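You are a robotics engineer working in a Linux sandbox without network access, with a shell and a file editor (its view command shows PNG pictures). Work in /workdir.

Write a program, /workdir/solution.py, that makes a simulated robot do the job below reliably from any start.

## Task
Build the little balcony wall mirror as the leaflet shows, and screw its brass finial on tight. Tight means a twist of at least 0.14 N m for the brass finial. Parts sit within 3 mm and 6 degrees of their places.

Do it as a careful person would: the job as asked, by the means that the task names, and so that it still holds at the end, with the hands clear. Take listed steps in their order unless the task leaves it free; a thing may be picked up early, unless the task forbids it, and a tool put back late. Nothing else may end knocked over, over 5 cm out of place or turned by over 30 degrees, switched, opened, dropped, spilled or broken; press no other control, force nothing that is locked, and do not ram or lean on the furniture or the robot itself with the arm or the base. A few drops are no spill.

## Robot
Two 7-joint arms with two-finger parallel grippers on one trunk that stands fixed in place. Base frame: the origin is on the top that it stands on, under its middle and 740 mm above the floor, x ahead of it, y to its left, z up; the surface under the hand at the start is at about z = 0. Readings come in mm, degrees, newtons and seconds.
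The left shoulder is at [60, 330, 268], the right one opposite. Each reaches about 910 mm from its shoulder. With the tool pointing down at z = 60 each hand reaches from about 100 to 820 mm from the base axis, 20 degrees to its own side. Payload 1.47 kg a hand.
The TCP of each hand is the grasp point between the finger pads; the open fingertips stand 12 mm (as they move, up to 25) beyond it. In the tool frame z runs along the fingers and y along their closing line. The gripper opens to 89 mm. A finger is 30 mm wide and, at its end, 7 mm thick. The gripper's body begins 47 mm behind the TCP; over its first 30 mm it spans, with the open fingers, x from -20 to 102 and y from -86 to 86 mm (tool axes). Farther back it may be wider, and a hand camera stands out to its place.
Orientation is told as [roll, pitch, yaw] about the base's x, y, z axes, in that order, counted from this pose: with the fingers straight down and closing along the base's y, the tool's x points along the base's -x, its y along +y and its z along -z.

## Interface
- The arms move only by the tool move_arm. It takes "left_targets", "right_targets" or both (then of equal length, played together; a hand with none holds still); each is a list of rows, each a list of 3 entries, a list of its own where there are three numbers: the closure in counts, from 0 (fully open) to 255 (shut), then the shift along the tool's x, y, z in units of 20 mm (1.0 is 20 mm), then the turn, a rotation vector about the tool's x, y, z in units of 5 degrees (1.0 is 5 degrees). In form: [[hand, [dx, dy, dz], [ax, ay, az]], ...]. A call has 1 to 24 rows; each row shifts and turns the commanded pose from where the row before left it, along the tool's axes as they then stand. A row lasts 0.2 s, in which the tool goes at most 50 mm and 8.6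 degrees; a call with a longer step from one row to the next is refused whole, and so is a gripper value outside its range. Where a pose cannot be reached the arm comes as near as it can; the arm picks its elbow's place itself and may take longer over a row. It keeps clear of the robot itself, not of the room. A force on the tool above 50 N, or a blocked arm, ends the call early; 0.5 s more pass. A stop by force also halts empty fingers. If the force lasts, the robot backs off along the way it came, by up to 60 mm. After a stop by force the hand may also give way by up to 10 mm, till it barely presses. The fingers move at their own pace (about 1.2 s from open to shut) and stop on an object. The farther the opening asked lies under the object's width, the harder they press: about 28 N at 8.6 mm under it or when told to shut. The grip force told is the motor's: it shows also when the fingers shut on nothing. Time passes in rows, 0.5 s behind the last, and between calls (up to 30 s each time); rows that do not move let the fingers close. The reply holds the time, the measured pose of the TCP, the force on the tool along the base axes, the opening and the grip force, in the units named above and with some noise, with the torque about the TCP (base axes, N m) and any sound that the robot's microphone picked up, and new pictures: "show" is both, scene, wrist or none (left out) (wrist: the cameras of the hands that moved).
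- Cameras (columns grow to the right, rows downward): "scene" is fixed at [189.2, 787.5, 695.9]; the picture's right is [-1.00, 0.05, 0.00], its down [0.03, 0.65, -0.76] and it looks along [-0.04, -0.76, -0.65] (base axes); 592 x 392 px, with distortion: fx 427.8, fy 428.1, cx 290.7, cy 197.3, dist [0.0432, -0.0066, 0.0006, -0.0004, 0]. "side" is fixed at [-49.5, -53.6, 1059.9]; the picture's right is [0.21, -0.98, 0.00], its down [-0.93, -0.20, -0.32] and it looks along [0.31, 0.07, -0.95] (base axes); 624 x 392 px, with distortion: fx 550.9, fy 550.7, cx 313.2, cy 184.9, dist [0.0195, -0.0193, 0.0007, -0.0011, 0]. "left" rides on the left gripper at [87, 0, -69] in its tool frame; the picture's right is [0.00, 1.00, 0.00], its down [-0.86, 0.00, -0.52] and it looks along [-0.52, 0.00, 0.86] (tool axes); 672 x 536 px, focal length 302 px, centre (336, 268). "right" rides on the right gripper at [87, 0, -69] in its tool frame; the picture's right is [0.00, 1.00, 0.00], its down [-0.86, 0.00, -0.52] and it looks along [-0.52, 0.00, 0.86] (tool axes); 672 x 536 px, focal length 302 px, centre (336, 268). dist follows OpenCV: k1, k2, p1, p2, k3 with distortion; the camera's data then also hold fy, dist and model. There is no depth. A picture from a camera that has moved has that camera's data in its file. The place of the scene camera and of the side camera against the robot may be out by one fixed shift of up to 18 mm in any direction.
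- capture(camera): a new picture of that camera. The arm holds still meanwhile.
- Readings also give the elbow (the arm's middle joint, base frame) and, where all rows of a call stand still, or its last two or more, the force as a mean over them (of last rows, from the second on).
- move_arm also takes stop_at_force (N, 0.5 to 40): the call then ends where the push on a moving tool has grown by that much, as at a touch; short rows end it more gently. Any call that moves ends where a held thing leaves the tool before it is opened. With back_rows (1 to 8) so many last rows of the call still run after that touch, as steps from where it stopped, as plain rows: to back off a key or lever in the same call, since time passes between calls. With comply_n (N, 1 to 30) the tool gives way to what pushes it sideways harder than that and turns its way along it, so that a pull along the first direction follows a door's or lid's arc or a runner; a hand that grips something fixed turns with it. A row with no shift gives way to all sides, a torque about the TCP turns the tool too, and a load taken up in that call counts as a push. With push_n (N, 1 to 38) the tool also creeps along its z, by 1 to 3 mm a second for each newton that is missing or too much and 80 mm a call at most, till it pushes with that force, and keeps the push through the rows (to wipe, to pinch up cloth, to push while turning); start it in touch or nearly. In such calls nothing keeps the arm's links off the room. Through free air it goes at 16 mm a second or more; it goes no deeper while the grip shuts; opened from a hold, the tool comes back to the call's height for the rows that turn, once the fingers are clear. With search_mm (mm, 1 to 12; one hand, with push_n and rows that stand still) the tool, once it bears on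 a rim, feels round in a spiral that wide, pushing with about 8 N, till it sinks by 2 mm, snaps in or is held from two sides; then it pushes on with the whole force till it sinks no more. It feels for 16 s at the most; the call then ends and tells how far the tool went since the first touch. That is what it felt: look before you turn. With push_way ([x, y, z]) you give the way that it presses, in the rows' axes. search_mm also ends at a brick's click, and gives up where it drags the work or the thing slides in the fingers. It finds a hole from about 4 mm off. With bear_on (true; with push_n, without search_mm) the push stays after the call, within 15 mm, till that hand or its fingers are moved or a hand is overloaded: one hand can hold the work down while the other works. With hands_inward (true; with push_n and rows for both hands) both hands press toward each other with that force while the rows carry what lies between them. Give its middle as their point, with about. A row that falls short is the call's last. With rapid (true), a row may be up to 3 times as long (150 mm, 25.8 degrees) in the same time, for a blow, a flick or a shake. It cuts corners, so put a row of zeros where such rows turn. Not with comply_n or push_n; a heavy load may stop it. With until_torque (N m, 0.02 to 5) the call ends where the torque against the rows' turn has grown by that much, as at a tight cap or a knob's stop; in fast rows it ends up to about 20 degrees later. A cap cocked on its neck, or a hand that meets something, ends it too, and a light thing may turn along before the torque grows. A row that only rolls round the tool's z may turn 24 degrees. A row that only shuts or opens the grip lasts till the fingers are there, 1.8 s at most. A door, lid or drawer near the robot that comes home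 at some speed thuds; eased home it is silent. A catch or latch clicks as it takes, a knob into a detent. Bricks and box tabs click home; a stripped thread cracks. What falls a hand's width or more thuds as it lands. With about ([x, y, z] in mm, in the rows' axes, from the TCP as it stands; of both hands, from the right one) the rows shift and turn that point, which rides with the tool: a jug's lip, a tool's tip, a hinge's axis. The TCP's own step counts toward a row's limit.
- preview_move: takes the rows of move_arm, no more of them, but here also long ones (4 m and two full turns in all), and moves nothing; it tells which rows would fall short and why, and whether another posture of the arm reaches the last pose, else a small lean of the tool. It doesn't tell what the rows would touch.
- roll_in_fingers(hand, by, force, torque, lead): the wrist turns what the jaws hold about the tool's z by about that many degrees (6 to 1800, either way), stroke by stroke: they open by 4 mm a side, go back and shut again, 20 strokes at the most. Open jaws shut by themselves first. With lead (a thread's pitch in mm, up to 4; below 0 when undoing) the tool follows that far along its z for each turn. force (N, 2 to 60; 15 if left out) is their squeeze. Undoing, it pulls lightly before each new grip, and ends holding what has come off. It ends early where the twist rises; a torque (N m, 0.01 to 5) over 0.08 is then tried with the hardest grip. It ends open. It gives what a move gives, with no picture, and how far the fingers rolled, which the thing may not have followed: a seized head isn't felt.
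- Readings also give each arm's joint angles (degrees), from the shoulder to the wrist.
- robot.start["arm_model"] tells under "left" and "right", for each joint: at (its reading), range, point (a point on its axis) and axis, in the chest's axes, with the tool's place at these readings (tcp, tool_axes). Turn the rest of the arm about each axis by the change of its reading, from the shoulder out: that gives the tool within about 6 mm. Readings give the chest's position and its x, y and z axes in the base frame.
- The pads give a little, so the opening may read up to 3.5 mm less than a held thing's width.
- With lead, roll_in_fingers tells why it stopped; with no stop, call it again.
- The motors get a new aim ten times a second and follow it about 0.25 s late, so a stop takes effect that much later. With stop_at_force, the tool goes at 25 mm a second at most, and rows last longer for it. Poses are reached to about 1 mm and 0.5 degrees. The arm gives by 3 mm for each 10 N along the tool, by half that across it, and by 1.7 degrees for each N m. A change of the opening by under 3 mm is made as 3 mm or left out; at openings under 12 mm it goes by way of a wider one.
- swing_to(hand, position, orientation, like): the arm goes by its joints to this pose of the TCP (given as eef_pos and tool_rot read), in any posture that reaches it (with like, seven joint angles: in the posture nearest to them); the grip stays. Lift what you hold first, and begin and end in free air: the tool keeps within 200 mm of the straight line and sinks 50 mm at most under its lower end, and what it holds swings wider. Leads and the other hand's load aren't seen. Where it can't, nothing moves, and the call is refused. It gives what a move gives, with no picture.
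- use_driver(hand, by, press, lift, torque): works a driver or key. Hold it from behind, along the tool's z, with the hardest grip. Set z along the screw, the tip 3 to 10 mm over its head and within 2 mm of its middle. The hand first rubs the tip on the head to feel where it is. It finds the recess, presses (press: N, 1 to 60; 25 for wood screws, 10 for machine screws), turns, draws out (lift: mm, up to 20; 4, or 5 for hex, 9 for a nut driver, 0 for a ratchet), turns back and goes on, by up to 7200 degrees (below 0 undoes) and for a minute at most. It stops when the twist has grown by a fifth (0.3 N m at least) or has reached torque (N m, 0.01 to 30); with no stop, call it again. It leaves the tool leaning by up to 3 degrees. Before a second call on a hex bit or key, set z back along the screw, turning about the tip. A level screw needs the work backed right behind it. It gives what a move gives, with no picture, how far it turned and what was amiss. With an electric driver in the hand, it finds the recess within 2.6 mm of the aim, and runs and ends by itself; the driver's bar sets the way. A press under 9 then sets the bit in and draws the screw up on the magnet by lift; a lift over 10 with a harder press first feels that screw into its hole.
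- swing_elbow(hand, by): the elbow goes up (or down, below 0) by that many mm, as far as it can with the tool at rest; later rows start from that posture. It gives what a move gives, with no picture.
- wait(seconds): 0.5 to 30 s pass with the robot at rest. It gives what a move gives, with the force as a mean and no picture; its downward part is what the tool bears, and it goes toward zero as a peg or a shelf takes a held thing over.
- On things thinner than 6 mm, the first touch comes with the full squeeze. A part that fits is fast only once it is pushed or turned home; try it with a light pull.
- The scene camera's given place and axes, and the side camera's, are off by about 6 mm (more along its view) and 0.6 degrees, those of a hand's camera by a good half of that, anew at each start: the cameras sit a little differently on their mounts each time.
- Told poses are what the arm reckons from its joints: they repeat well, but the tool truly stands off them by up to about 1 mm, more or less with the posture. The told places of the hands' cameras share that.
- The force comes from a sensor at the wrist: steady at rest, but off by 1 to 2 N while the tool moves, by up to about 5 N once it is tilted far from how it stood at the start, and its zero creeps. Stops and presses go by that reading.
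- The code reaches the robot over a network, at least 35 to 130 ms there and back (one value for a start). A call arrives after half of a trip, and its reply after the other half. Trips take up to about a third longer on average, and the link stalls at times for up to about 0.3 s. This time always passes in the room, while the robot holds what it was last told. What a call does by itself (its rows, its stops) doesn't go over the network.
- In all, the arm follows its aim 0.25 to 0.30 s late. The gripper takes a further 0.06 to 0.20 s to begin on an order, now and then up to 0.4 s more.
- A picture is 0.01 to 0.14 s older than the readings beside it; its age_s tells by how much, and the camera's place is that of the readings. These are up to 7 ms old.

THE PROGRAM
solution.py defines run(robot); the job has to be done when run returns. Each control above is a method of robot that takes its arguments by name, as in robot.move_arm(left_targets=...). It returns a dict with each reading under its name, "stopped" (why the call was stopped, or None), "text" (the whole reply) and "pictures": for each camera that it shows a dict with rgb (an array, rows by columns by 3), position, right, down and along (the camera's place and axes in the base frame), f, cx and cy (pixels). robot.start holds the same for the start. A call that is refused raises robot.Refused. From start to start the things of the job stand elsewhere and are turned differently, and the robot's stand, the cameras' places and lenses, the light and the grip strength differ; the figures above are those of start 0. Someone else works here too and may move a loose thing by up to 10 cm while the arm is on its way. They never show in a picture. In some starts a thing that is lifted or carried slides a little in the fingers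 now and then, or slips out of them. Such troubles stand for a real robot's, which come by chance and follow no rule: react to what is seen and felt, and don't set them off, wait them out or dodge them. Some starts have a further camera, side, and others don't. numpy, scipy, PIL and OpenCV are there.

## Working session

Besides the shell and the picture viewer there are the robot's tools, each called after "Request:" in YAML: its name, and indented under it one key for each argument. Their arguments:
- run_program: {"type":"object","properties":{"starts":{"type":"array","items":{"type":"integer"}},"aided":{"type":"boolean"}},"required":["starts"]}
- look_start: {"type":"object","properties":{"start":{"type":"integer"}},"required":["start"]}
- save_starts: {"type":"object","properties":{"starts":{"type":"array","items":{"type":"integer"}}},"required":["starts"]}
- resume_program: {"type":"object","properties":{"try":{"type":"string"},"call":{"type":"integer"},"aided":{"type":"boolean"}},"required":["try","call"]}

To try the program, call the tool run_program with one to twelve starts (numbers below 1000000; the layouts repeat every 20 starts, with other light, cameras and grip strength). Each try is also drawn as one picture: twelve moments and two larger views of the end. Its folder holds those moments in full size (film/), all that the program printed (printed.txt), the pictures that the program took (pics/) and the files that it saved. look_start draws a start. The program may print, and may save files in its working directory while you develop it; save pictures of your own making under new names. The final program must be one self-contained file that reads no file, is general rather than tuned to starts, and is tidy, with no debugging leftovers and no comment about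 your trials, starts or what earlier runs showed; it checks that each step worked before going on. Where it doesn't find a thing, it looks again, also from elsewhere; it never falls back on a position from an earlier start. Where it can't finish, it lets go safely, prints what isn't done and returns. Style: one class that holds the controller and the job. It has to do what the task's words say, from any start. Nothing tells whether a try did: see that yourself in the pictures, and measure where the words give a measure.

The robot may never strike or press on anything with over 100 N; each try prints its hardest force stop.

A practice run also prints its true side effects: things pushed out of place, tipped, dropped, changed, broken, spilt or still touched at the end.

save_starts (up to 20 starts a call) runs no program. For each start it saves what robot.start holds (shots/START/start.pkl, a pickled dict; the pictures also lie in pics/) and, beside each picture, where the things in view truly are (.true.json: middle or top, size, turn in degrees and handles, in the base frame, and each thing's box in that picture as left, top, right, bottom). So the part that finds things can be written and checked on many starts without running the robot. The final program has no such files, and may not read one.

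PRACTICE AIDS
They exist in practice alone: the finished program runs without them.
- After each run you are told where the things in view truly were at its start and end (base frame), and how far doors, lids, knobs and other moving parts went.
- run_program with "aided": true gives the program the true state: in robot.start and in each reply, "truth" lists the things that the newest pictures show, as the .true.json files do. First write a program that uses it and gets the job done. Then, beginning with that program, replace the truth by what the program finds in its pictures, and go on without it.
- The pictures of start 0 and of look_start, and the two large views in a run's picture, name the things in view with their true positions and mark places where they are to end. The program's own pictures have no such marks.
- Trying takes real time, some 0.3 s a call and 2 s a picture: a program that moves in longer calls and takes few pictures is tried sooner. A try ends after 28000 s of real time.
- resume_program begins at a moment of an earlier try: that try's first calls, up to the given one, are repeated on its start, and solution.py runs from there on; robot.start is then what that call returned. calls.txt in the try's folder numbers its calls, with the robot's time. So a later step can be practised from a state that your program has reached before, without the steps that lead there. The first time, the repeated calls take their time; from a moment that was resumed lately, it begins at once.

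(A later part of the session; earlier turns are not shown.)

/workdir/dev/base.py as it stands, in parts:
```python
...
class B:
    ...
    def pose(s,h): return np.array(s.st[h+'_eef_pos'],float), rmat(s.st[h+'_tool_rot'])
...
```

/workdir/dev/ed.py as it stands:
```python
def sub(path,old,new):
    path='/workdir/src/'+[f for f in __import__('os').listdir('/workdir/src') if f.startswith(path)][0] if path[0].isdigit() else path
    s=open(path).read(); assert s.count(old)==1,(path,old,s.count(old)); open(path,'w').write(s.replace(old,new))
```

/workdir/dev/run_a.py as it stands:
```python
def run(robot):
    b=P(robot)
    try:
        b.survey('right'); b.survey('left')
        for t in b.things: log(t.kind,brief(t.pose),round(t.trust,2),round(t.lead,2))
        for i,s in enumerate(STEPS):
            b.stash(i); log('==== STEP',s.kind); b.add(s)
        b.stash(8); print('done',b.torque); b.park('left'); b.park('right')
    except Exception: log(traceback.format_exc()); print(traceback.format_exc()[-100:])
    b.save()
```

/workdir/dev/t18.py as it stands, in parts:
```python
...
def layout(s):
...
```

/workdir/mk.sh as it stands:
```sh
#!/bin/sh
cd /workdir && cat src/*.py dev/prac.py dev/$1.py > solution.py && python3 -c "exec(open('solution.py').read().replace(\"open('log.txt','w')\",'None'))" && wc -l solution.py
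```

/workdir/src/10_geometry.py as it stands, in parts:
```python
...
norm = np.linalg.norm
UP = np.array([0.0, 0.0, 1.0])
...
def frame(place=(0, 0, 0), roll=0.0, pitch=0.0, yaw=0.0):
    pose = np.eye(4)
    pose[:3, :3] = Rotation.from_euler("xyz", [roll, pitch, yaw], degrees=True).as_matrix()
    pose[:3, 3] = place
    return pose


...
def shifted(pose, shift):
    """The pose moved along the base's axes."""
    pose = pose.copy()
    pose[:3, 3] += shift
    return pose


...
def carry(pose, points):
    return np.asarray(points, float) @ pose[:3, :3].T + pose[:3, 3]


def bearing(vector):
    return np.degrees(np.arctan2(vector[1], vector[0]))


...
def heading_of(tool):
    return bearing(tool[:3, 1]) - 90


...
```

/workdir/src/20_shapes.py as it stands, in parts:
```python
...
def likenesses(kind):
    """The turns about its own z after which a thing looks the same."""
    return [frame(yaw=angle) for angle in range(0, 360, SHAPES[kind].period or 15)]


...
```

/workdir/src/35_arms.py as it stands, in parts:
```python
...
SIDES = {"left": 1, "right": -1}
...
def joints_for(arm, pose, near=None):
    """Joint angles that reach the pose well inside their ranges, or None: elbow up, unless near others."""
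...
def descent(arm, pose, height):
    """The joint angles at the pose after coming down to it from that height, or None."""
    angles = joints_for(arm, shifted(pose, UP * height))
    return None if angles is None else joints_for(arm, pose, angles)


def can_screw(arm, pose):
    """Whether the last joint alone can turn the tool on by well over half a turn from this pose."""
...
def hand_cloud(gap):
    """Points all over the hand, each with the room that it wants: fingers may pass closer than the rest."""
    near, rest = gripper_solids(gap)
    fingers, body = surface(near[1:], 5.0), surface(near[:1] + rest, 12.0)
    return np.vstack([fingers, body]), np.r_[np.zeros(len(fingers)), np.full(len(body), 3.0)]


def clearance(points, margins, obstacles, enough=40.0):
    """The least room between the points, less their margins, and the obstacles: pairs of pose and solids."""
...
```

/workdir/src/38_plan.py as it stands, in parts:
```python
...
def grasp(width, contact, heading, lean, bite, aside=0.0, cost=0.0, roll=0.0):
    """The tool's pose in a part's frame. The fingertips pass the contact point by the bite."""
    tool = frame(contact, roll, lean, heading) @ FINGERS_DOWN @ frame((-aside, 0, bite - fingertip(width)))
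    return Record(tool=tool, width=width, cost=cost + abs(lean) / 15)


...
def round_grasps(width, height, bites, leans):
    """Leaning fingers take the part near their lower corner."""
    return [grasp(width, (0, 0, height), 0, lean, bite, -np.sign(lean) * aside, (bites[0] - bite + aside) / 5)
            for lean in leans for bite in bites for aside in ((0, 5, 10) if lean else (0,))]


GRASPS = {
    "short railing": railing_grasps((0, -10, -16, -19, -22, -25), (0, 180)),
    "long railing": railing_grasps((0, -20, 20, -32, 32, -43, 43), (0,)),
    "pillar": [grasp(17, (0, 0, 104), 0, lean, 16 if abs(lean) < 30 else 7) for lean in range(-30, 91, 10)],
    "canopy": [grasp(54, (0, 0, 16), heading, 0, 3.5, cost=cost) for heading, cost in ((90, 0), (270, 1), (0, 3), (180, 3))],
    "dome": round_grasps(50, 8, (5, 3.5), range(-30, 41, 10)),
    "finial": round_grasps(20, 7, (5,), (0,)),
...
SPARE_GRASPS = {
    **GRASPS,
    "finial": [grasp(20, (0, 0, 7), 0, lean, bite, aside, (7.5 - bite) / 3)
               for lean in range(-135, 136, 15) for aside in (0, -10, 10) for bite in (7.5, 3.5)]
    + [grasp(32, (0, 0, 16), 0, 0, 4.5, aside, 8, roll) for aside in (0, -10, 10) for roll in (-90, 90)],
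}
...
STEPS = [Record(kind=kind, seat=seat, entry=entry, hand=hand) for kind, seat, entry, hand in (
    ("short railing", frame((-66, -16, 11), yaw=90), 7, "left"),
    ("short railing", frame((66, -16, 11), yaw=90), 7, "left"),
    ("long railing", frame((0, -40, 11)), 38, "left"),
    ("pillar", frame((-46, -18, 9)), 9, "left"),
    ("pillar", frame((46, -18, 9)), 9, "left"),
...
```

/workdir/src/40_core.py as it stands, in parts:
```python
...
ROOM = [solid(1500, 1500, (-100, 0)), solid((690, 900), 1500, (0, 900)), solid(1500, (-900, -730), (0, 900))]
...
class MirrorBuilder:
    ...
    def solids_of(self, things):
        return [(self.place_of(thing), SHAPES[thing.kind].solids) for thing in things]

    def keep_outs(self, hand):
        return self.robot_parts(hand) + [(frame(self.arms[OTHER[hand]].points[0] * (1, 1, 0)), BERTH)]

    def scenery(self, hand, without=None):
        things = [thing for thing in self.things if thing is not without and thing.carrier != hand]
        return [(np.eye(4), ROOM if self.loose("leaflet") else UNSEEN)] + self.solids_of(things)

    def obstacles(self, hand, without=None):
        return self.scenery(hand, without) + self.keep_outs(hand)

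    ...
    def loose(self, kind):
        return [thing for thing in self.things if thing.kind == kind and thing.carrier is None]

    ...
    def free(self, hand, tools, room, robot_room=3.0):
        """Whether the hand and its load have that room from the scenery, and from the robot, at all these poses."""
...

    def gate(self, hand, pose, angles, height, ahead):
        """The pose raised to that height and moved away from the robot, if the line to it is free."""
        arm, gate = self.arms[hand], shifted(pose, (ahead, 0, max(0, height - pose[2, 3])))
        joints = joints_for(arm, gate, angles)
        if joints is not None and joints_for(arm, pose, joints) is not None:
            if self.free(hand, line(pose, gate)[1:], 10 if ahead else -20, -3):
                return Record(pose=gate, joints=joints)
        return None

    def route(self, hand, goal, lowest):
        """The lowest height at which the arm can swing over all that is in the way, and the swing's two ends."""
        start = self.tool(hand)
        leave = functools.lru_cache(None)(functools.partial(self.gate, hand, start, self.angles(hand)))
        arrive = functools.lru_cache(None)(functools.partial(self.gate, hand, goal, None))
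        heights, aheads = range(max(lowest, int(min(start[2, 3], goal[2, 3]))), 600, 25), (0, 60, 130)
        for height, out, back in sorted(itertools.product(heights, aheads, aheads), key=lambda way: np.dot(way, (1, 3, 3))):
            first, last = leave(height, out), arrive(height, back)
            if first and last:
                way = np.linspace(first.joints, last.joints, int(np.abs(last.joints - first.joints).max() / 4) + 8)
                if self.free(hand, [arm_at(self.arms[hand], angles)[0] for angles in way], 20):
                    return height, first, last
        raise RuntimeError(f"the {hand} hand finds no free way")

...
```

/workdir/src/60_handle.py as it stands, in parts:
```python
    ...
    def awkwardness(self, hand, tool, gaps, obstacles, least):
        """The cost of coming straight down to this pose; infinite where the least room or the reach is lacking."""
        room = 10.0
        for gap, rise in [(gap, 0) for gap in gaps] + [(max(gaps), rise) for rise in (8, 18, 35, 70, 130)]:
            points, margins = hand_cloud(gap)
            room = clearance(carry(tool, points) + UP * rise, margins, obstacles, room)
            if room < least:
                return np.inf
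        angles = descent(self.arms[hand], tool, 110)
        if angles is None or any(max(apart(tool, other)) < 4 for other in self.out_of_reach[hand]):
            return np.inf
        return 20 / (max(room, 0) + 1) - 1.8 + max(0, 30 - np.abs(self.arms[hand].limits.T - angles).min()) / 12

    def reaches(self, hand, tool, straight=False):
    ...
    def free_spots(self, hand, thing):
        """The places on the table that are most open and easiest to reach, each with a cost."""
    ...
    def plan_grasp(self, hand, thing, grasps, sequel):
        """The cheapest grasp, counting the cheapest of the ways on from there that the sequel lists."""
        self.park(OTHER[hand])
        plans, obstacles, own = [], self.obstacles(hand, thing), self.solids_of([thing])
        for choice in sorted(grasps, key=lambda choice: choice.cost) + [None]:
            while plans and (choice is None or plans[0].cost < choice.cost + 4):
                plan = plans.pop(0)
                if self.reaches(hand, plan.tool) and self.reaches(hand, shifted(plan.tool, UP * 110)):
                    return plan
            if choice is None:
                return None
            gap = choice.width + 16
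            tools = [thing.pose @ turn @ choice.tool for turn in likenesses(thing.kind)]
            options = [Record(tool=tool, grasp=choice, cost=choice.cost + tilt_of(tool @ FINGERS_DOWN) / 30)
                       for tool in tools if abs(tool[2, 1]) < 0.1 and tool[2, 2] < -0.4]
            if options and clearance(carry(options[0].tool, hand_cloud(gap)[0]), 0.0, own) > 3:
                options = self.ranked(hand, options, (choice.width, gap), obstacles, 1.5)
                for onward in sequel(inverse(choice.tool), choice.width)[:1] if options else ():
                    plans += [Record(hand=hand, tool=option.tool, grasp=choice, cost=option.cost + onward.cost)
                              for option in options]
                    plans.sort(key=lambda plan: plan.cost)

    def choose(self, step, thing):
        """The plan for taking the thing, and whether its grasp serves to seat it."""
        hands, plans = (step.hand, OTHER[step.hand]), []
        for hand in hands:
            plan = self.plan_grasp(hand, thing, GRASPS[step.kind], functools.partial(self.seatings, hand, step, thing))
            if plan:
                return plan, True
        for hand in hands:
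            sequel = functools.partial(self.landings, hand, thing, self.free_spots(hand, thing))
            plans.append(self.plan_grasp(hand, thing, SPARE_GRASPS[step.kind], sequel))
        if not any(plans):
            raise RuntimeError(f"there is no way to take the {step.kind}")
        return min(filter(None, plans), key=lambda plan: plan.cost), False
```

```bash
cd /workdir && cat > /tmp/e8.py <<'E'
exec(open('/workdir/dev/ed.py').read())
sub('40','''    def gate(self, hand, pose, angles, height, ahead):
        """The pose raised to that height and moved away from the robot, if the line to it is free."""
        arm, gate = self.arms[hand], shifted(pose, (ahead, 0, max(0, height - pose[2, 3])))
        joints''','''    def gate(self, hand, pose, angles, height, ahead):
        """The pose raised to that height and moved ahead (below 0: toward the shoulder), if the line to it is free."""
        arm = self.arms[hand]
        way = 0 if ahead > 0 else bearing(pose[:3, 3] - arm.points[0])
        gate = shifted(pose, carry(frame(yaw=way), (ahead, 0, max(0, height - pose[2, 3]))))
        joints''')
sub('40','''(0, 60, 130)
        for height, out, back in sorted(itertools.product(heights, aheads, aheads), key=lambda way: np.dot(way, (1, 3, 3))):''','''(0, 60, 130, -80, -180)
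        for height, out, back in sorted(itertools.product(heights, aheads, aheads), key=lambda way: np.abs(way) @ (1, 3, 3)):''')
sub('40','''        return self.scenery(hand, without) + self.keep_outs(hand)''','''        return [(frame((-25, 25, 0)), ROOM)] + self.scenery(hand, without)[1:] + self.keep_outs(hand)''')
sub('35','''    angles = joints_for(arm, shifted(pose, UP * height))
    return None if angles is None else joints_for(arm, pose, angles)
''','''    angles = joints_for(arm, shifted(pose, UP * height))
    for share in (0.5, 0.0):
        angles = None if angles is None else joints_for(arm, shifted(pose, UP * height * share), angles)
    return angles
''')
sub('60','''        return 20 / (max(room, 0) + 1) - 1.8 + max(0, 30 - np.abs(self.arms[hand].limits.T - angles).min()) / 12
''','''        cramp = max(0, 30 - np.abs(arm.limits.T - angles).min())
        stretch = max(0, norm((carry(tool, (0, 0, -300)) - arm.points[0])[:2]) - 500)
        return 20 / (max(room, 0) + 1) - 1.8 + cramp / 12 + stretch / 60
''')
sub('60','''        angles = descent(self.arms[hand], tool, 110)
''','''        angles = descent(arm, tool, 110)
''')
sub('60','''        room = 10.0
''','''        arm, room = self.arms[hand], 10.0
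''')
s=open('/workdir/src/60_handle.py').read()
a=s.index('    def choose(')
s=s[:a]+'''    def choose(self, step, thing):
        """The plan for taking the thing, and whether its grasp serves to seat it. The nearer hand is asked first."""
        for direct in (True, False):
            plans = []
            for hand in sorted(SIDES, key=lambda hand: -SIDES[hand] * thing.pose[1, 3]):
                if not any(plan.cost < (8 if direct else 16) for plan in plans):
                    sequel = (functools.partial(self.seatings, hand, step, thing) if direct else
                              functools.partial(self.landings, hand, thing, self.free_spots(hand, thing)))
                    plan = self.plan_grasp(hand, thing, (GRASPS if direct else SPARE_GRASPS)[step.kind], sequel)
                    plans += [plan] if plan else []
            if plans:
                return min(plans, key=lambda plan: plan.cost), direct
        raise RuntimeError(f"there is no way to take the {step.kind}")

'''
open('/workdir/src/60_handle.py','w').write(s)
E
python3 /tmp/e8.py
cat > dev/t29.py <<'E'
exec(open('/workdir/dev/t18.py').read().split("if __name__")[0])
b=layout(9); b.park=lambda h:None
for st in STEPS[:6]:
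    th=b.loose(st.kind)[0]; th.carrier='sill'; th.pose=st.seat
th=b.loose('dome')[0]; print(th.pose[:3,3],[(t.kind,t.pose[:2,3],round(bearing(t.pose[:3,0]))) for t in b.things if not t.carrier])
for h in SIDES:
    obs=b.obstacles(h,th); R=[]
    for g in GRASPS['dome']:
        for turn in likenesses('dome'):
            t=th.pose@turn@g.tool; pts,m=hand_cloud(66)
            cl=[min(clearance(carry(t,pts)+UP*r,m,[o],10) for r in (0,70,130)) for o in obs[1:]]
            R.append((min(cl),int(np.argmin(cl)),round(heading_of(t)),round(np.degrees(np.arcsin(t[2,0]))),t))
    R.sort(key=lambda r:-r[0]); print(h,[(round(r[0]),r[1],r[2],r[3],descent(b.arms[h],r[4],110) is not None) for r in R[:60:4]])
E
timeout 500 python3 dev/t29.py
```

```text
[ 228. -119.    5.] [('sill', array([256.,  11.]), 12), ('dome', array([ 228., -119.]), 12), ('finial', array([ 166., -199.]), 140), ('leaflet', array([ 476., -146.]), -102), ('railing tray', array([301., 422.]), -80), ('canopy tray', array([ 300., -192.]), -90)]
left [(5, 10, 87, -20, True), (5, 10, 87, -10, True), (4, 10, 87, -10, True), (3, 10, 87, -30, True), (3, 10, 87, -10, True), (3, 10, -78, 30, True), (2, 10, 87, -20, True), (2, 10, -258, 10, True), (2, 10, 87, -20, True), (2, 10, -78, 30, True), (1, 6, 87, 10, True), (1, 10, -258, -10, True), (1, 10, -258, -10, True), (1, 10, -258, 10, True), (1, 10, -93, 30, True)]
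right [(5, 10, 87, -20, True), (5, 10, 87, -10, True), (4, 10, 87, -10, True), (4, 10, 87, -20, True), (3, 10, -258, -20, True), (3, 10, -258, -30, True), (3, 10, -78, 40, True), (2, 10, 87, -20, True), (2, 10, -93, 30, False), (2, 10, -258, -20, True), (2, 10, 87, -20, True), (2, 10, -78, 30, True), (1, 6, 87, 10, True), (1, 10, -258, -10, True), (1, 10, -258, -10, True)]
```

```bash
cd /workdir && cat > /tmp/e9.py <<'E'
exec(open('/workdir/dev/ed.py').read())
sub('38','''    "dome": round_grasps(50, 8, (5, 3.5), range(-30, 41, 10)),''','''    "dome": round_grasps(50, 8, (5, 3.5), range(-30, 41, 10)) + [grasp(50, (0, 0, 8), 0, 0, -2, cost=14)],''')
E
python3 /tmp/e9.py
(timeout 570 python3 dev/t30.py 9,7,0,1,2,3,4,5,6,8 > /tmp/a.txt 2>&1 & timeout 570 python3 dev/t30.py 16,10,11,12,13,14,15,17,18,19 > /tmp/b.txt 2>&1; wait); cat /tmp/a.txt /tmp/b.txt
```

```text
9 l4> |l5> |l5> |l2> |l2> |r2> |FAIL|l*25> l*14> l8>  [] 71s
7 l4> |l6> |l5> |l2> |l2> |r2> |l4> |r*30> r*17> r9>  [] 52s
0 l5> |l6> |l6> |l2> |l2> |r2> |r6> |r*28> r*15> r8>  [] 31s
1 l4> |l5> |l5> |l3> |l3> |r1> |l16> |r*25> r*15> r8>  [] 47s
2 l5> |l5> |l6> |l2> |l4> |r2> |r13>(104+0+60) |l*22> l*15> l7>  [] 44s
3 l4> |l7> |l5> |l2> |l3> |r3> |r14> |r*16> r8>  [] 46s
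4 l5> |l7> |l5> |l4> |l2> |r2> |r13> |l12>  [] 41s
5 l5> |l*7> l4> |l6> |l3> |l3> |r2> |r14> |l11>  [] 54s
6 l5> |l7> |l6> |l2> |l3> |r2> |r6> |l*16> l7>  [] 30s
8 l7> |l*9> l4> |l6> |l6> |l4> |r2> |l5> |r*28> r*17> r7>  [] 60s
16 l6> |l*8> l6> |l5> |l2> |l2> |r3> |r15> |r*30> l*18> l9>  [] 66s
10 l4> |l6> |l5> |l2> |l2> |r2> |r6> |l*25> l*12> l7>  [] 31s
11 l5> |l8> |l6> |l2> |l3> |r2> |r6> |l*24> l*17> l7>  [] 41s
12 l5> |l5> |l6> |l4> |l4> |r2> |r11>(103+60+0) |l*21> l8>  [] 58s
13 l5> |l5> |l5> |l2> |l3> |r2> |r6> |l*17> l7>  [] 29s
14 l4> |l*8> l4> |l5> |l3> |l4> |r1> |l7> |l*24> l*15> l7>  [] 57s
15 l5> |l6> |l5> |l4> |l2> |r2> |r16> |r*26> l*16> l7>  [] 53s
17 l4> |l5> |l6> |l2> |l2> |r2> |r13> |r*30> r*16> r9>  [] 49s
18 l4> |l5> |l5> |l2> |l2> |r3> |l11> |r*16> r8>  [] 44s
19 l4> |l5> |l5> |l2> |l2> |r2> |l9> |r*28> r*15> r8>  [] 51s
```

```bash
cd /workdir && cat > dev/t29.py <<'E'
exec(open('/workdir/dev/t18.py').read().split("if __name__")[0])
np.set_printoptions(precision=1)
b=layout(9); b.park=lambda h:None
for st in STEPS[:6]:
    th=b.loose(st.kind)[0]; th.carrier='sill'; th.pose=st.seat
th=b.loose('dome')[0]; g=GRASPS['dome'][-1]; h='right'; obs=b.obstacles(h,th); print([t.kind for t in b.things if t is not th])
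for turn in likenesses('dome')[:13]:
    t=th.pose@turn@g.tool; o=[]
    for gap in (50,66):
        pts,m=hand_cloud(gap); cl=[clearance(carry(t,pts),m,[o],10) for o in obs]; o.append((round(min(cl),1),int(np.argmin(cl))))
    print(round(heading_of(t)),o,clearance(carry(t,hand_cloud(66)[0]),0.,b.solids_of([th])))
print(th.pose,b.loose('canopy tray')[0].pose)
E
timeout 500 python3 dev/t29.py
```

```text
['sill', 'short railing', 'short railing', 'long railing', 'pillar', 'pillar', 'canopy', 'finial', 'leaflet', 'railing tray', 'canopy tray']
12 [(np.float64(1.5), 11), (np.float64(2.7), 7)] 8.970484269224976
27 [(np.float64(1.5), 11), (np.float64(2.7), 7)] 8.97048426922497
42 [(np.float64(1.5), 11), (np.float64(4.7), 11)] 8.970484269224949
57 [(np.float64(1.5), 11), (np.float64(4.7), 11)] 8.970484269224963
72 [(np.float64(1.5), 11), (np.float64(4.7), 11)] 8.97048426922497
87 [(np.float64(1.5), 11), (np.float64(6.2), 11)] 8.97048426922497
-258 [(np.float64(1.5), 11), (np.float64(4.8), 11)] 8.970484269224949
-243 [(np.float64(1.5), 11), (np.float64(4.7), 11)] 8.97048426922497
-228 [(np.float64(1.5), 11), (np.float64(4.7), 11)] 8.970484269224949
-213 [(np.float64(1.5), 11), (np.float64(4.7), 11)] 8.970484269224942
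-198 [(np.float64(1.5), 11), (np.float64(2.7), 7)] 8.970484269224983
-183 [(np.float64(1.5), 11), (np.float64(2.7), 7)] 8.97048426922497
-168 [(np.float64(1.5), 11), (np.float64(2.7), 7)] 8.970484269224976
[[   1.    -0.2    0.   228. ]
 [   0.2    1.     0.  -119. ]
 [   0.     0.     1.     5. ]
 [   0.     0.     0.     1. ]] [[   0.     1.     0.   300. ]
 [  -1.     0.     0.  -192. ]
 [   0.     0.     1.     0.5]
 [   0.     0.     0.     1. ]]
```

```bash
cd /workdir && cat > /tmp/e9.py <<'E'
exec(open('/workdir/dev/ed.py').read())
sub('60','(choice.width, gap), obstacles, 1.5)','(choice.width, gap), obstacles, 0.7)')
E
python3 /tmp/e9.py; ./mk.sh run_a
```

```text
1603 solution.py
```

Request:
run_program:
  starts: [0,7,9,16]
  aided: true

```text
start 0: the program ran to its end; ended at 599 s after 373 calls; force stops 0; side effects: none; picture: runs/027_start0/film.png
truly, at the start (base frame, mm): mirror wall sill middle [303.0, 4.0, 88.0], turned 111.0 degrees; short railing middle [266.0, 381.0, 24.0], turned -91.0 degrees; short railing middle [264.0, 285.0, 24.0], turned -91.0 degrees; long railing middle [325.0, 332.0, 24.0], turned -91.0 degrees; turned pillar middle [213.0, 375.0, 66.0], turned -91.0 degrees; turned pillar middle [211.0, 295.0, 66.0], turned -91.0 degrees; red canopy middle [356.0, -262.0, 16.0], turned -91.0 degrees; white dome middle [247.0, -237.0, 19.0], turned 76.0 degrees; brass finial middle [101.0, -181.0, 10.0], turned -151.0 degrees; balcony mirror leaflet middle [589.0, -231.0, 133.0], turned -95.0 degrees; canopy tray middle [317.0, -262.0, 7.0], turned -91.0 degrees; railing tray middle [270.0, 333.0, 8.0], turned -91.0 degrees
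truly, at the end (base frame, mm): mirror wall sill middle [301.0, 3.0, 88.0], turned 108.0 degrees; short railing middle [285.0, 67.0, 30.0], turned -162.0 degrees; short railing middle [327.0, -58.0, 30.0], turned -162.0 degrees; long railing middle [329.0, 12.0, 30.0], turned 108.0 degrees; turned pillar middle [322.0, -39.0, 68.0], turned -112.0 degrees; turned pillar middle [294.0, 49.0, 68.0], turned -116.0 degrees; red canopy middle [297.0, 2.0, 129.0], turned 108.0 degrees; white dome middle [291.0, 0.0, 154.0], turned -86.0 degrees; brass finial middle [291.0, 0.0, 183.0], turned 158.0 degrees
done 0.2

start 7: the program ran to its end; ended at 726 s after 434 calls; force stops 0; side effects: none; picture: runs/027_start7/film.png
truly, at the start (base frame, mm): mirror wall sill middle [333.0, 62.0, 88.0], turned 73.0 degrees; short railing middle [304.0, 351.0, 24.0], turned -103.0 degrees; short railing middle [282.0, 257.0, 24.0], turned -103.0 degrees; long railing middle [352.0, 290.0, 24.0], turned -103.0 degrees; turned pillar middle [251.0, 355.0, 66.0], turned -103.0 degrees; turned pillar middle [232.0, 277.0, 66.0], turned -103.0 degrees; red canopy middle [353.0, -187.0, 16.0], turned -90.0 degrees; white dome middle [39.0, -141.0, 14.0], turned -75.0 degrees; brass finial middle [59.0, -231.0, 10.0], turned -71.0 degrees; balcony mirror leaflet middle [549.0, -224.0, 133.0], turned -93.0 degrees; canopy tray middle [314.0, -187.0, 7.0], turned -90.0 degrees; railing tray middle [298.0, 303.0, 8.0], turned -103.0 degrees
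truly, at the end (base frame, mm): mirror wall sill middle [333.0, 62.0, 88.0], turned 72.0 degrees; short railing middle [358.0, 123.0, 30.0], turned 162.0 degrees; short railing middle [317.0, -3.0, 30.0], turned 162.0 degrees; long railing middle [361.0, 53.0, 30.0], turned 72.0 degrees; turned pillar middle [325.0, 16.0, 68.0], turned 174.0 degrees; turned pillar middle [354.0, 103.0, 68.0], turned -111.0 degrees; red canopy middle [330.0, 63.0, 129.0], turned 72.0 degrees; white dome middle [323.0, 65.0, 154.0], turned 140.0 degrees; brass finial middle [322.0, 65.0, 183.0], turned -40.0 degrees; railing tray middle [298.0, 303.0, 8.0], turned -103.0 degrees; canopy tray middle [314.0, -187.0, 7.0], turned -90.0 degrees; balcony mirror leaflet middle [549.0, -224.0, 133.0], turned -93.0 degrees
 on its way: {self.readings['stopped']}")
RuntimeError: the right hand was stopped on its way: None

start 9: the program ran to its end; ended at 458 s after 323 calls; force stops 0; side effects: none; picture: runs/027_start9/film.png
truly, at the start (base frame, mm): mirror wall sill middle [258.0, 0.0, 88.0], turned 12.0 degrees; short railing middle [288.0, 469.0, 24.0], turned -80.0 degrees; short railing middle [304.0, 374.0, 24.0], turned -80.0 degrees; long railing middle [355.0, 431.0, 24.0], turned -80.0 degrees; turned pillar middle [237.0, 452.0, 66.0], turned -80.0 degrees; turned pillar middle [250.0, 373.0, 66.0], turned -80.0 degrees; red canopy middle [339.0, -192.0, 16.0], turned -90.0 degrees; white dome middle [228.0, -119.0, 19.0], turned 12.0 degrees; brass finial middle [154.0, -189.0, 10.0], turned 140.0 degrees; balcony mirror leaflet middle [570.0, -166.0, 133.0], turned -102.0 degrees; railing tray middle [301.0, 422.0, 8.0], turned -80.0 degrees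; canopy tray middle [300.0, -192.0, 7.0], turned -90.0 degrees
truly, at the end (base frame, mm): mirror wall sill middle [259.0, -1.0, 88.0], turned 12.0 degrees; short railing middle [324.0, 8.0, 30.0], turned 103.0 degrees; short railing middle [195.0, -20.0, 30.0], turned 102.0 degrees; long railing middle [265.0, -29.0, 30.0], turned -168.0 degrees; turned pillar middle [305.0, 2.0, 68.0], turned 8.0 degrees; turned pillar middle [215.0, -17.0, 68.0], turned 153.0 degrees; red canopy middle [257.0, 2.0, 129.0], turned 12.0 degrees; white dome middle [256.0, 9.0, 154.0], turned 73.0 degrees; brass finial middle [154.0, -189.0, 10.0], turned 140.0 degrees; canopy tray middle [300.0, -192.0, 7.0], turned -90.0 degrees; balcony mirror leaflet middle [570.0, -166.0, 133.0], turned -102.0 degrees
d on its way: {self.readings['stopped']}")
RuntimeError: the left hand was stopped on its way: None

start 16: the program ran to its end; ended at 115 s after 67 calls; force stops 0; side effects: jh side1 is still touched; picture: runs/027_start16/film.png
truly, at the start (base frame, mm): mirror wall sill middle [242.0, -163.0, 88.0], turned -52.0 degrees; short railing middle [286.0, 144.0, 24.0], turned -97.0 degrees; short railing middle [275.0, 48.0, 24.0], turned -97.0 degrees; long railing middle [340.0, 89.0, 24.0], turned -97.0 degrees; turned pillar middle [232.0, 142.0, 66.0], turned -97.0 degrees; turned pillar middle [223.0, 63.0, 66.0], turned -97.0 degrees; red canopy middle [344.0, -412.0, 16.0], turned -89.0 degrees; white dome middle [89.0, -458.0, 14.0], turned 5.0 degrees; brass finial middle [225.0, -402.0, 15.0], turned -74.0 degrees; balcony mirror leaflet middle [576.0, -456.0, 133.0], turned -99.0 degrees; canopy tray middle [305.0, -413.0, 7.0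], turned -89.0 degrees; railing tray middle [285.0, 95.0, 8.0], turned -97.0 degrees
truly, at the end (base frame, mm): mirror wall sill middle [242.0, -163.0, 88.0], turned -52.0 degrees; short railing middle [198.0, -114.0, 50.0], turned 39.0 degrees; short railing middle [275.0, 48.0, 24.0], turned -97.0 degrees; long railing middle [340.0, 89.0, 24.0], turned -97.0 degrees; turned pillar middle [233.0, 142.0, 66.0], turned -97.0 degrees; turned pillar middle [223.0, 63.0, 66.0], turned -97.0 degrees; red canopy middle [344.0, -412.0, 16.0], turned -89.0 degrees; white dome middle [89.0, -458.0, 14.0], turned 5.0 degrees; brass finial middle [225.0, -402.0, 15.0], turned -74.0 degrees; railing tray middle [286.0, 95.0, 8.0], turned -97.0 degrees; canopy tray middle [305.0, -413.0, 7.0], turned -89.0 degrees; balcony mirror leaflet middle [576.0, -456.0, 133.0], turned -99.0 degrees
d on its way: {self.readings['stopped']}")
RuntimeError: the left hand was stopped on its way: None
```

```bash
cd /workdir; wc -l src/*.py dev/prac.py dev/run_a.py; cat src/38_plan.py src/40_core.py
```

```text
   97 src/10_geometry.py
  272 src/20_shapes.py
  276 src/30_vision.py
  108 src/35_arms.py
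   81 src/38_plan.py
  185 src/40_core.py
  158 src/50_look.py
  115 src/60_handle.py
   74 src/65_pick.py
  158 src/70_place.py
   69 dev/prac.py
   10 dev/run_a.py
 1603 total
# ---------------------------------------------------------------- grasps and steps

def grasp(width, contact, heading, lean, bite, aside=0.0, cost=0.0, roll=0.0):
    """The tool's pose in a part's frame. The fingertips pass the contact point by the bite."""
    tool = frame(contact, roll, lean, heading) @ FINGERS_DOWN @ frame((-aside, 0, bite - fingertip(width)))
    return Record(tool=tool, width=width, cost=cost + abs(lean) / 15)


def railing_grasps(places, headings):
    return [grasp(6, (x, 0, 30), heading, lean, 9, cost=abs(x) / 25)
            for x in places for heading in headings for lean in (0, -10, 10, -15, 15, -20, 20, -25, 25, -35, 35)]


def round_grasps(width, height, bites, leans):
    """Leaning fingers take the part near their lower corner."""
    return [grasp(width, (0, 0, height), 0, lean, bite, -np.sign(lean) * aside, (bites[0] - bite + aside) / 5)
            for lean in leans for bite in bites for aside in ((0, 5, 10) if lean else (0,))]


GRASPS = {
    "short railing": railing_grasps((0, -10, -16, -19, -22, -25), (0, 180)),
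    "long railing": railing_grasps((0, -20, 20, -32, 32, -43, 43), (0,)),
    "pillar": [grasp(17, (0, 0, 104), 0, lean, 16 if abs(lean) < 30 else 7) for lean in range(-30, 91, 10)],
    "canopy": [grasp(54, (0, 0, 16), heading, 0, 3.5, cost=cost) for heading, cost in ((90, 0), (270, 1), (0, 3), (180, 3))],
    "dome": round_grasps(50, 8, (5, 3.5), range(-30, 41, 10)) + [grasp(50, (0, 0, 8), 0, 0, -2, cost=14)],
    "finial": round_grasps(20, 7, (5,), (0,)),
}

# Grasps that serve only to bring a part to a better place: across the finial at any angle, or by its ends.
SPARE_GRASPS = {
    **GRASPS,
    "finial": [grasp(20, (0, 0, 7), 0, lean, bite, aside, (7.5 - bite) / 3)
               for lean in range(-135, 136, 15) for aside in (0, -10, 10) for bite in (7.5, 3.5)]
    + [grasp(32, (0, 0, 16), 0, 0, 4.5, aside, 8, roll) for aside in (0, -10, 10) for roll in (-90, 90)],
}

# The most that the hand can lean near the table.
STEEPEST = 62

# Let go with less than this tilt, a part comes to stand on the table.
STANDS = {"short railing": 3, "long railing": 3, "pillar": 0, "canopy": 3, "dome": 15, "finial": 31}

# The lead of the finial's thread, and the twist in N m from which it counts as tight.
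PITCH, TIGHT = 1.0, 0.14

# In the leaflet's order: the part, its seat in the sill's frame, and how far above the seat it first meets it.
STEPS = [Record(kind=kind, seat=seat, entry=entry, hand=hand) for kind, seat, entry, hand in (
    ("short railing", frame((-66, -16, 11), yaw=90), 7, "left"),
    ("short railing", frame((66, -16, 11), yaw=90), 7, "left"),
    ("long railing", frame((0, -40, 11)), 38, "left"),
    ("pillar", frame((-46, -18, 9)), 9, "left"),
    ("pillar", frame((46, -18, 9)), 9, "left"),
    ("canopy", frame((0, 0, 118)), 58, "right"),
    ("dome", frame((0, 0, 140)), 36, "right"),
    ("finial", frame((0, 0, 167.3)), 8.3, "right"),
)]

# A railing enters corner first: its slope, and how far short of the slot's end that corner is aimed.
WEDGES = {"short railing": (3.5, 1.5), "long railing": (1.6, 0.7)}

# Where to try beside a rim, nearest first. The camera judges best across its view, so most hops go along it.
HOPS = sorted(((0.45 * i + 0.225 * (j % 2), 0.4 * j, 0) for i in range(-5, 6) for j in range(-3, 4)),
              key=lambda hop: np.hypot(hop[0], 1.6 * hop[1]))[1:50]

# Where the right hand looks from, as place, heading and lean; the left hand takes the mirror images.
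LOOKOUTS = [((260, -220, 400), 0, 0), ((360, -200, 370), 180, 10), ((190, -230, 300), 135, 25),
            ((340, -450, 370), 180, 10), ((380, 0, 400), 180, 10), ((300, -400, 380), 90, 10),
            ((330, -100, 380), -90, 10), ((200, 0, 420), -30, 0)]


def lookout(hand, number):
    (x, y, z), heading, lean = LOOKOUTS[number]
    return tool_pose((x, -SIDES[hand] * y, z), -SIDES[hand] * heading, lean)


def viewpoint(target, reach, heading, lean):
    """The tool's pose that shows the target from that far, just in front of the fingers."""
    tool = tool_pose((0, 0, 0), heading, lean)
    return shifted(tool, target - carry(tool, np.add((87, 0, -69), np.multiply(reach, (-0.39, 0, 0.92)))))


# ---------------------------------------------------------------- the job

ROOM = [solid(1500, 1500, (-100, 0)), solid((690, 900), 1500, (0, 900)), solid(1500, (-900, -730), (0, 900))]
UNSEEN = ROOM + [solid((120, 700), 900, (0, 180)), solid((470, 700), 900, (0, 270))]
TRUNK = [rod(50, (0, 75)), solid((-68, 78), 33, (75, 120)), solid((-60, 25), 25, (0, 900))]
COLUMN = [rod(64, (0, 25)), rod(52, (0, 200)), rod(72, (200, 345))]

# The robot keeps each arm this far from the other one's shoulder.
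BERTH = [rod(122, (205, 330)), rod(100, (170, 365))]

# Shares of a contour that match the picture: enough to confirm a thing that is known to be there,
# to believe in a thing, and to stop looking for a better one.
GLIMPSED, TRUSTED, SURE = 0.3, 0.5, 0.7
FOUND = 1.05

# From how many pixels across a picture may overrule an earlier one.
CLOSE = {"canopy": 65, "long railing": 32, "short railing": 25, "pillar": 35, "dome": 32, "finial": 25}


class MirrorBuilder:
    """Moves both arms, keeps track of the things on the table and builds the mirror."""

    def __init__(self, robot):
        self.robot = robot
        self.readings = dict(robot.start)
        self.arms = {hand: arm_chain(robot.start, hand) for hand in SIDES}
        self.mounts = {hand: None for hand in SIDES}
        self.closures = {hand: 0 for hand in SIDES}
        self.casts = {hand: [] for hand in SIDES}
        self.out_of_reach = {hand: [] for hand in SIDES}
        self.things = []
        self.upset = {"finial"}

    # ------------------------------------------------------------ readings and plain moves

    def call(self, control, **arguments):
        reply = getattr(self.robot, control)(**arguments)
        self.readings.update(reply)
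        return reply

    def tool(self, hand):
        return frame(self.readings[hand + "_eef_pos"], *self.readings[hand + "_tool_rot"]) @ FINGERS_DOWN

    def angles(self, hand):
        return np.array(self.readings[hand + "_joint angles"], float)

    def gap(self, hand):
        return min(max(self.readings[hand + "_finger_gap"], 0.0), 89.0)

    def rows(self, hand, goal, step, turn=8.0):
        start = self.tool(hand)
        length, angle = apart(start, goal)
        count = int(max(length / step, angle / turn) + 1)
        poses = [between(start, goal, i / count) for i in range(count + 1)]
        steps = [untwist(inverse(a) @ b) for a, b in zip(poses, poses[1:])]
        return [[self.closures[hand], (s[:3] / 20).tolist(), (s[3:] / 5).tolist()] for s in steps]

    def play(self, hand, rows, **options):
        """Tells whether all rows ran."""
        for first in range(0, len(rows), 24):
            if self.call("move_arm", **{hand + "_targets": rows[first:first + 24]}, **options)["stopped"]:
                return False
        return True

    def move(self, hand, goal, step=25.0, **options):
        """Goes straight to the goal."""
        if not self.play(hand, self.rows(hand, goal, step), **options) or apart(self.tool(hand), goal)[0] > 4:
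            raise RuntimeError(f"the {hand} hand was stopped on its way: {self.readings['stopped']}")

    def roll(self, hand, angle, count, **options):
        """Turns the tool about its own z, in so many rows."""
        self.play(hand, [[self.closures[hand], [0, 0, 0], [0, 0, angle / count / 5]]] * count, **options)

    def set_gap(self, hand, gap):
        self.closures[hand] = int(np.clip(round(255 * (1 - gap / 88.9)), 0, 255))
        self.play(hand, [[self.closures[hand], [0, 0, 0], [0, 0, 0]]])

    # ------------------------------------------------------------ room to move

    def load(self, hand):
        return next((thing for thing in self.things if thing.carrier == hand), None)

    def robot_parts(self, hand):
        """The trunk and the other arm."""
        other = OTHER[hand]
        found = [(np.eye(4), TRUNK), (self.tool(other), sum(gripper_solids(self.gap(other)), []))]
        found += [(frame(arm.points[0] * (1, 1, 0)), COLUMN) for arm in self.arms.values()]
        return found + limbs(self.arms[other], self.angles(other))

    def solids_of(self, things):
        return [(self.place_of(thing), SHAPES[thing.kind].solids) for thing in things]

    def keep_outs(self, hand):
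        return self.robot_parts(hand) + [(frame(self.arms[OTHER[hand]].points[0] * (1, 1, 0)), BERTH)]

    def scenery(self, hand, without=None):
        things = [thing for thing in self.things if thing is not without and thing.carrier != hand]
        return [(np.eye(4), ROOM if self.loose("leaflet") else UNSEEN)] + self.solids_of(things)

    def obstacles(self, hand, without=None):
        return [(frame((-25, 25, 0)), ROOM)] + self.scenery(hand, without)[1:] + self.keep_outs(hand)

    def place_of(self, thing):
        """A thing's pose is kept in the frame of its carrier: a hand, the sill or none."""
        if thing.carrier in SIDES:
            return self.tool(thing.carrier) @ thing.pose
        return self.sill.pose @ thing.pose if thing.carrier else thing.pose

    def loose(self, kind):
        return [thing for thing in self.things if thing.kind == kind and thing.carrier is None]

    @property
    def sill(self):
        return self.loose("sill")[0]

    def free(self, hand, tools, room, robot_room=3.0):
        """Whether the hand and its load have that room from the scenery, and from the robot, at all these poses."""
        points, margins = hand_cloud(round(self.gap(hand)))
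        load = self.load(hand)
        if load:
            points = np.vstack([points, carry(load.pose, SHAPES[load.kind].points)])
            margins = np.pad(margins, (0, len(points) - len(margins)))
        demands = ((self.scenery(hand), room), (self.keep_outs(hand), robot_room))
        return all(clearance(carry(tool, points), margins, obstacles, least + 1) > least
                   for first in (2, 0, 1, 3) for tool in tools[first::4] for obstacles, least in demands)

    def gate(self, hand, pose, angles, height, ahead):
        """The pose raised to that height and moved ahead (below 0: toward the shoulder), if the line to it is free."""
        arm = self.arms[hand]
        way = 0 if ahead > 0 else bearing(pose[:3, 3] - arm.points[0])
        gate = shifted(pose, carry(frame(yaw=way), (ahead, 0, max(0, height - pose[2, 3]))))
        joints = joints_for(arm, gate, angles)
        if joints is not None and joints_for(arm, pose, joints) is not None:
            if self.free(hand, line(pose, gate)[1:], 10 if ahead else -20, -3):
                return Record(pose=gate, joints=joints)
        return None

    def route(self, hand, goal, lowest):
        """The lowest height at which the arm can swing over all that is in the way, and the swing's two ends."""
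        start = self.tool(hand)
        leave = functools.lru_cache(None)(functools.partial(self.gate, hand, start, self.angles(hand)))
        arrive = functools.lru_cache(None)(functools.partial(self.gate, hand, goal, None))
        heights, aheads = range(max(lowest, int(min(start[2, 3], goal[2, 3]))), 600, 25), (0, 60, 130, -80, -180)
        for height, out, back in sorted(itertools.product(heights, aheads, aheads), key=lambda way: np.abs(way) @ (1, 3, 3)):
            first, last = leave(height, out), arrive(height, back)
            if first and last:
                way = np.linspace(first.joints, last.joints, int(np.abs(last.joints - first.joints).max() / 4) + 8)
                if self.free(hand, [arm_at(self.arms[hand], angles)[0] for angles in way], 20):
                    return height, first, last
        raise RuntimeError(f"the {hand} hand finds no free way")

    def travel(self, hand, goal):
        """Goes straight to a goal nearby; else rises, swings across and comes down."""
        length, angle = apart(self.tool(hand), goal)
        if length < 150 and angle < 35 and joints_for(self.arms[hand], goal, self.angles(hand)) is not None:
            if self.free(hand, line(self.tool(hand), goal), 10):
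                return self.move(hand, goal)
        height = -50
        for _ in range(4):
            height, first, last = self.route(hand, goal, height + 50)
            if apart(self.tool(hand), first.pose)[0] > 2:
                self.move(hand, first.pose)
            if self.swing(hand, self.angles(hand), last.joints, last.pose):
                return self.move(hand, goal) if apart(last.pose, goal)[0] > 2 else None
        raise RuntimeError(f"the {hand} arm refuses every way")

    def swing(self, hand, first, last, goal, splits=2):
        """Goes by the joints; a swing that is refused is tried in halves. Tells whether it got there."""
        turn = Rotation.from_matrix((goal @ FINGERS_DOWN)[:3, :3]).as_euler("xyz", degrees=True)
        try:
            reply = self.call("swing_to", hand=hand, position=goal[:3, 3].tolist(), orientation=turn.tolist(),
                              like=last.tolist())
        except self.robot.Refused:
            middle = (first + last) / 2
            return (splits > 0 and self.swing(hand, first, middle, arm_at(self.arms[hand], middle)[0], splits - 1)
                    and self.swing(hand, middle, last, goal, splits - 1))
        if reply["stopped"]:
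            raise RuntimeError(f"the {hand} hand was stopped on its way: {reply['stopped']}")
        return True

    def park(self, hand):
        goal = tool_pose((400, SIDES[hand] * 560, 480), 180)
        if apart(self.tool(hand), goal)[0] > 10:
            self.travel(hand, goal)
```

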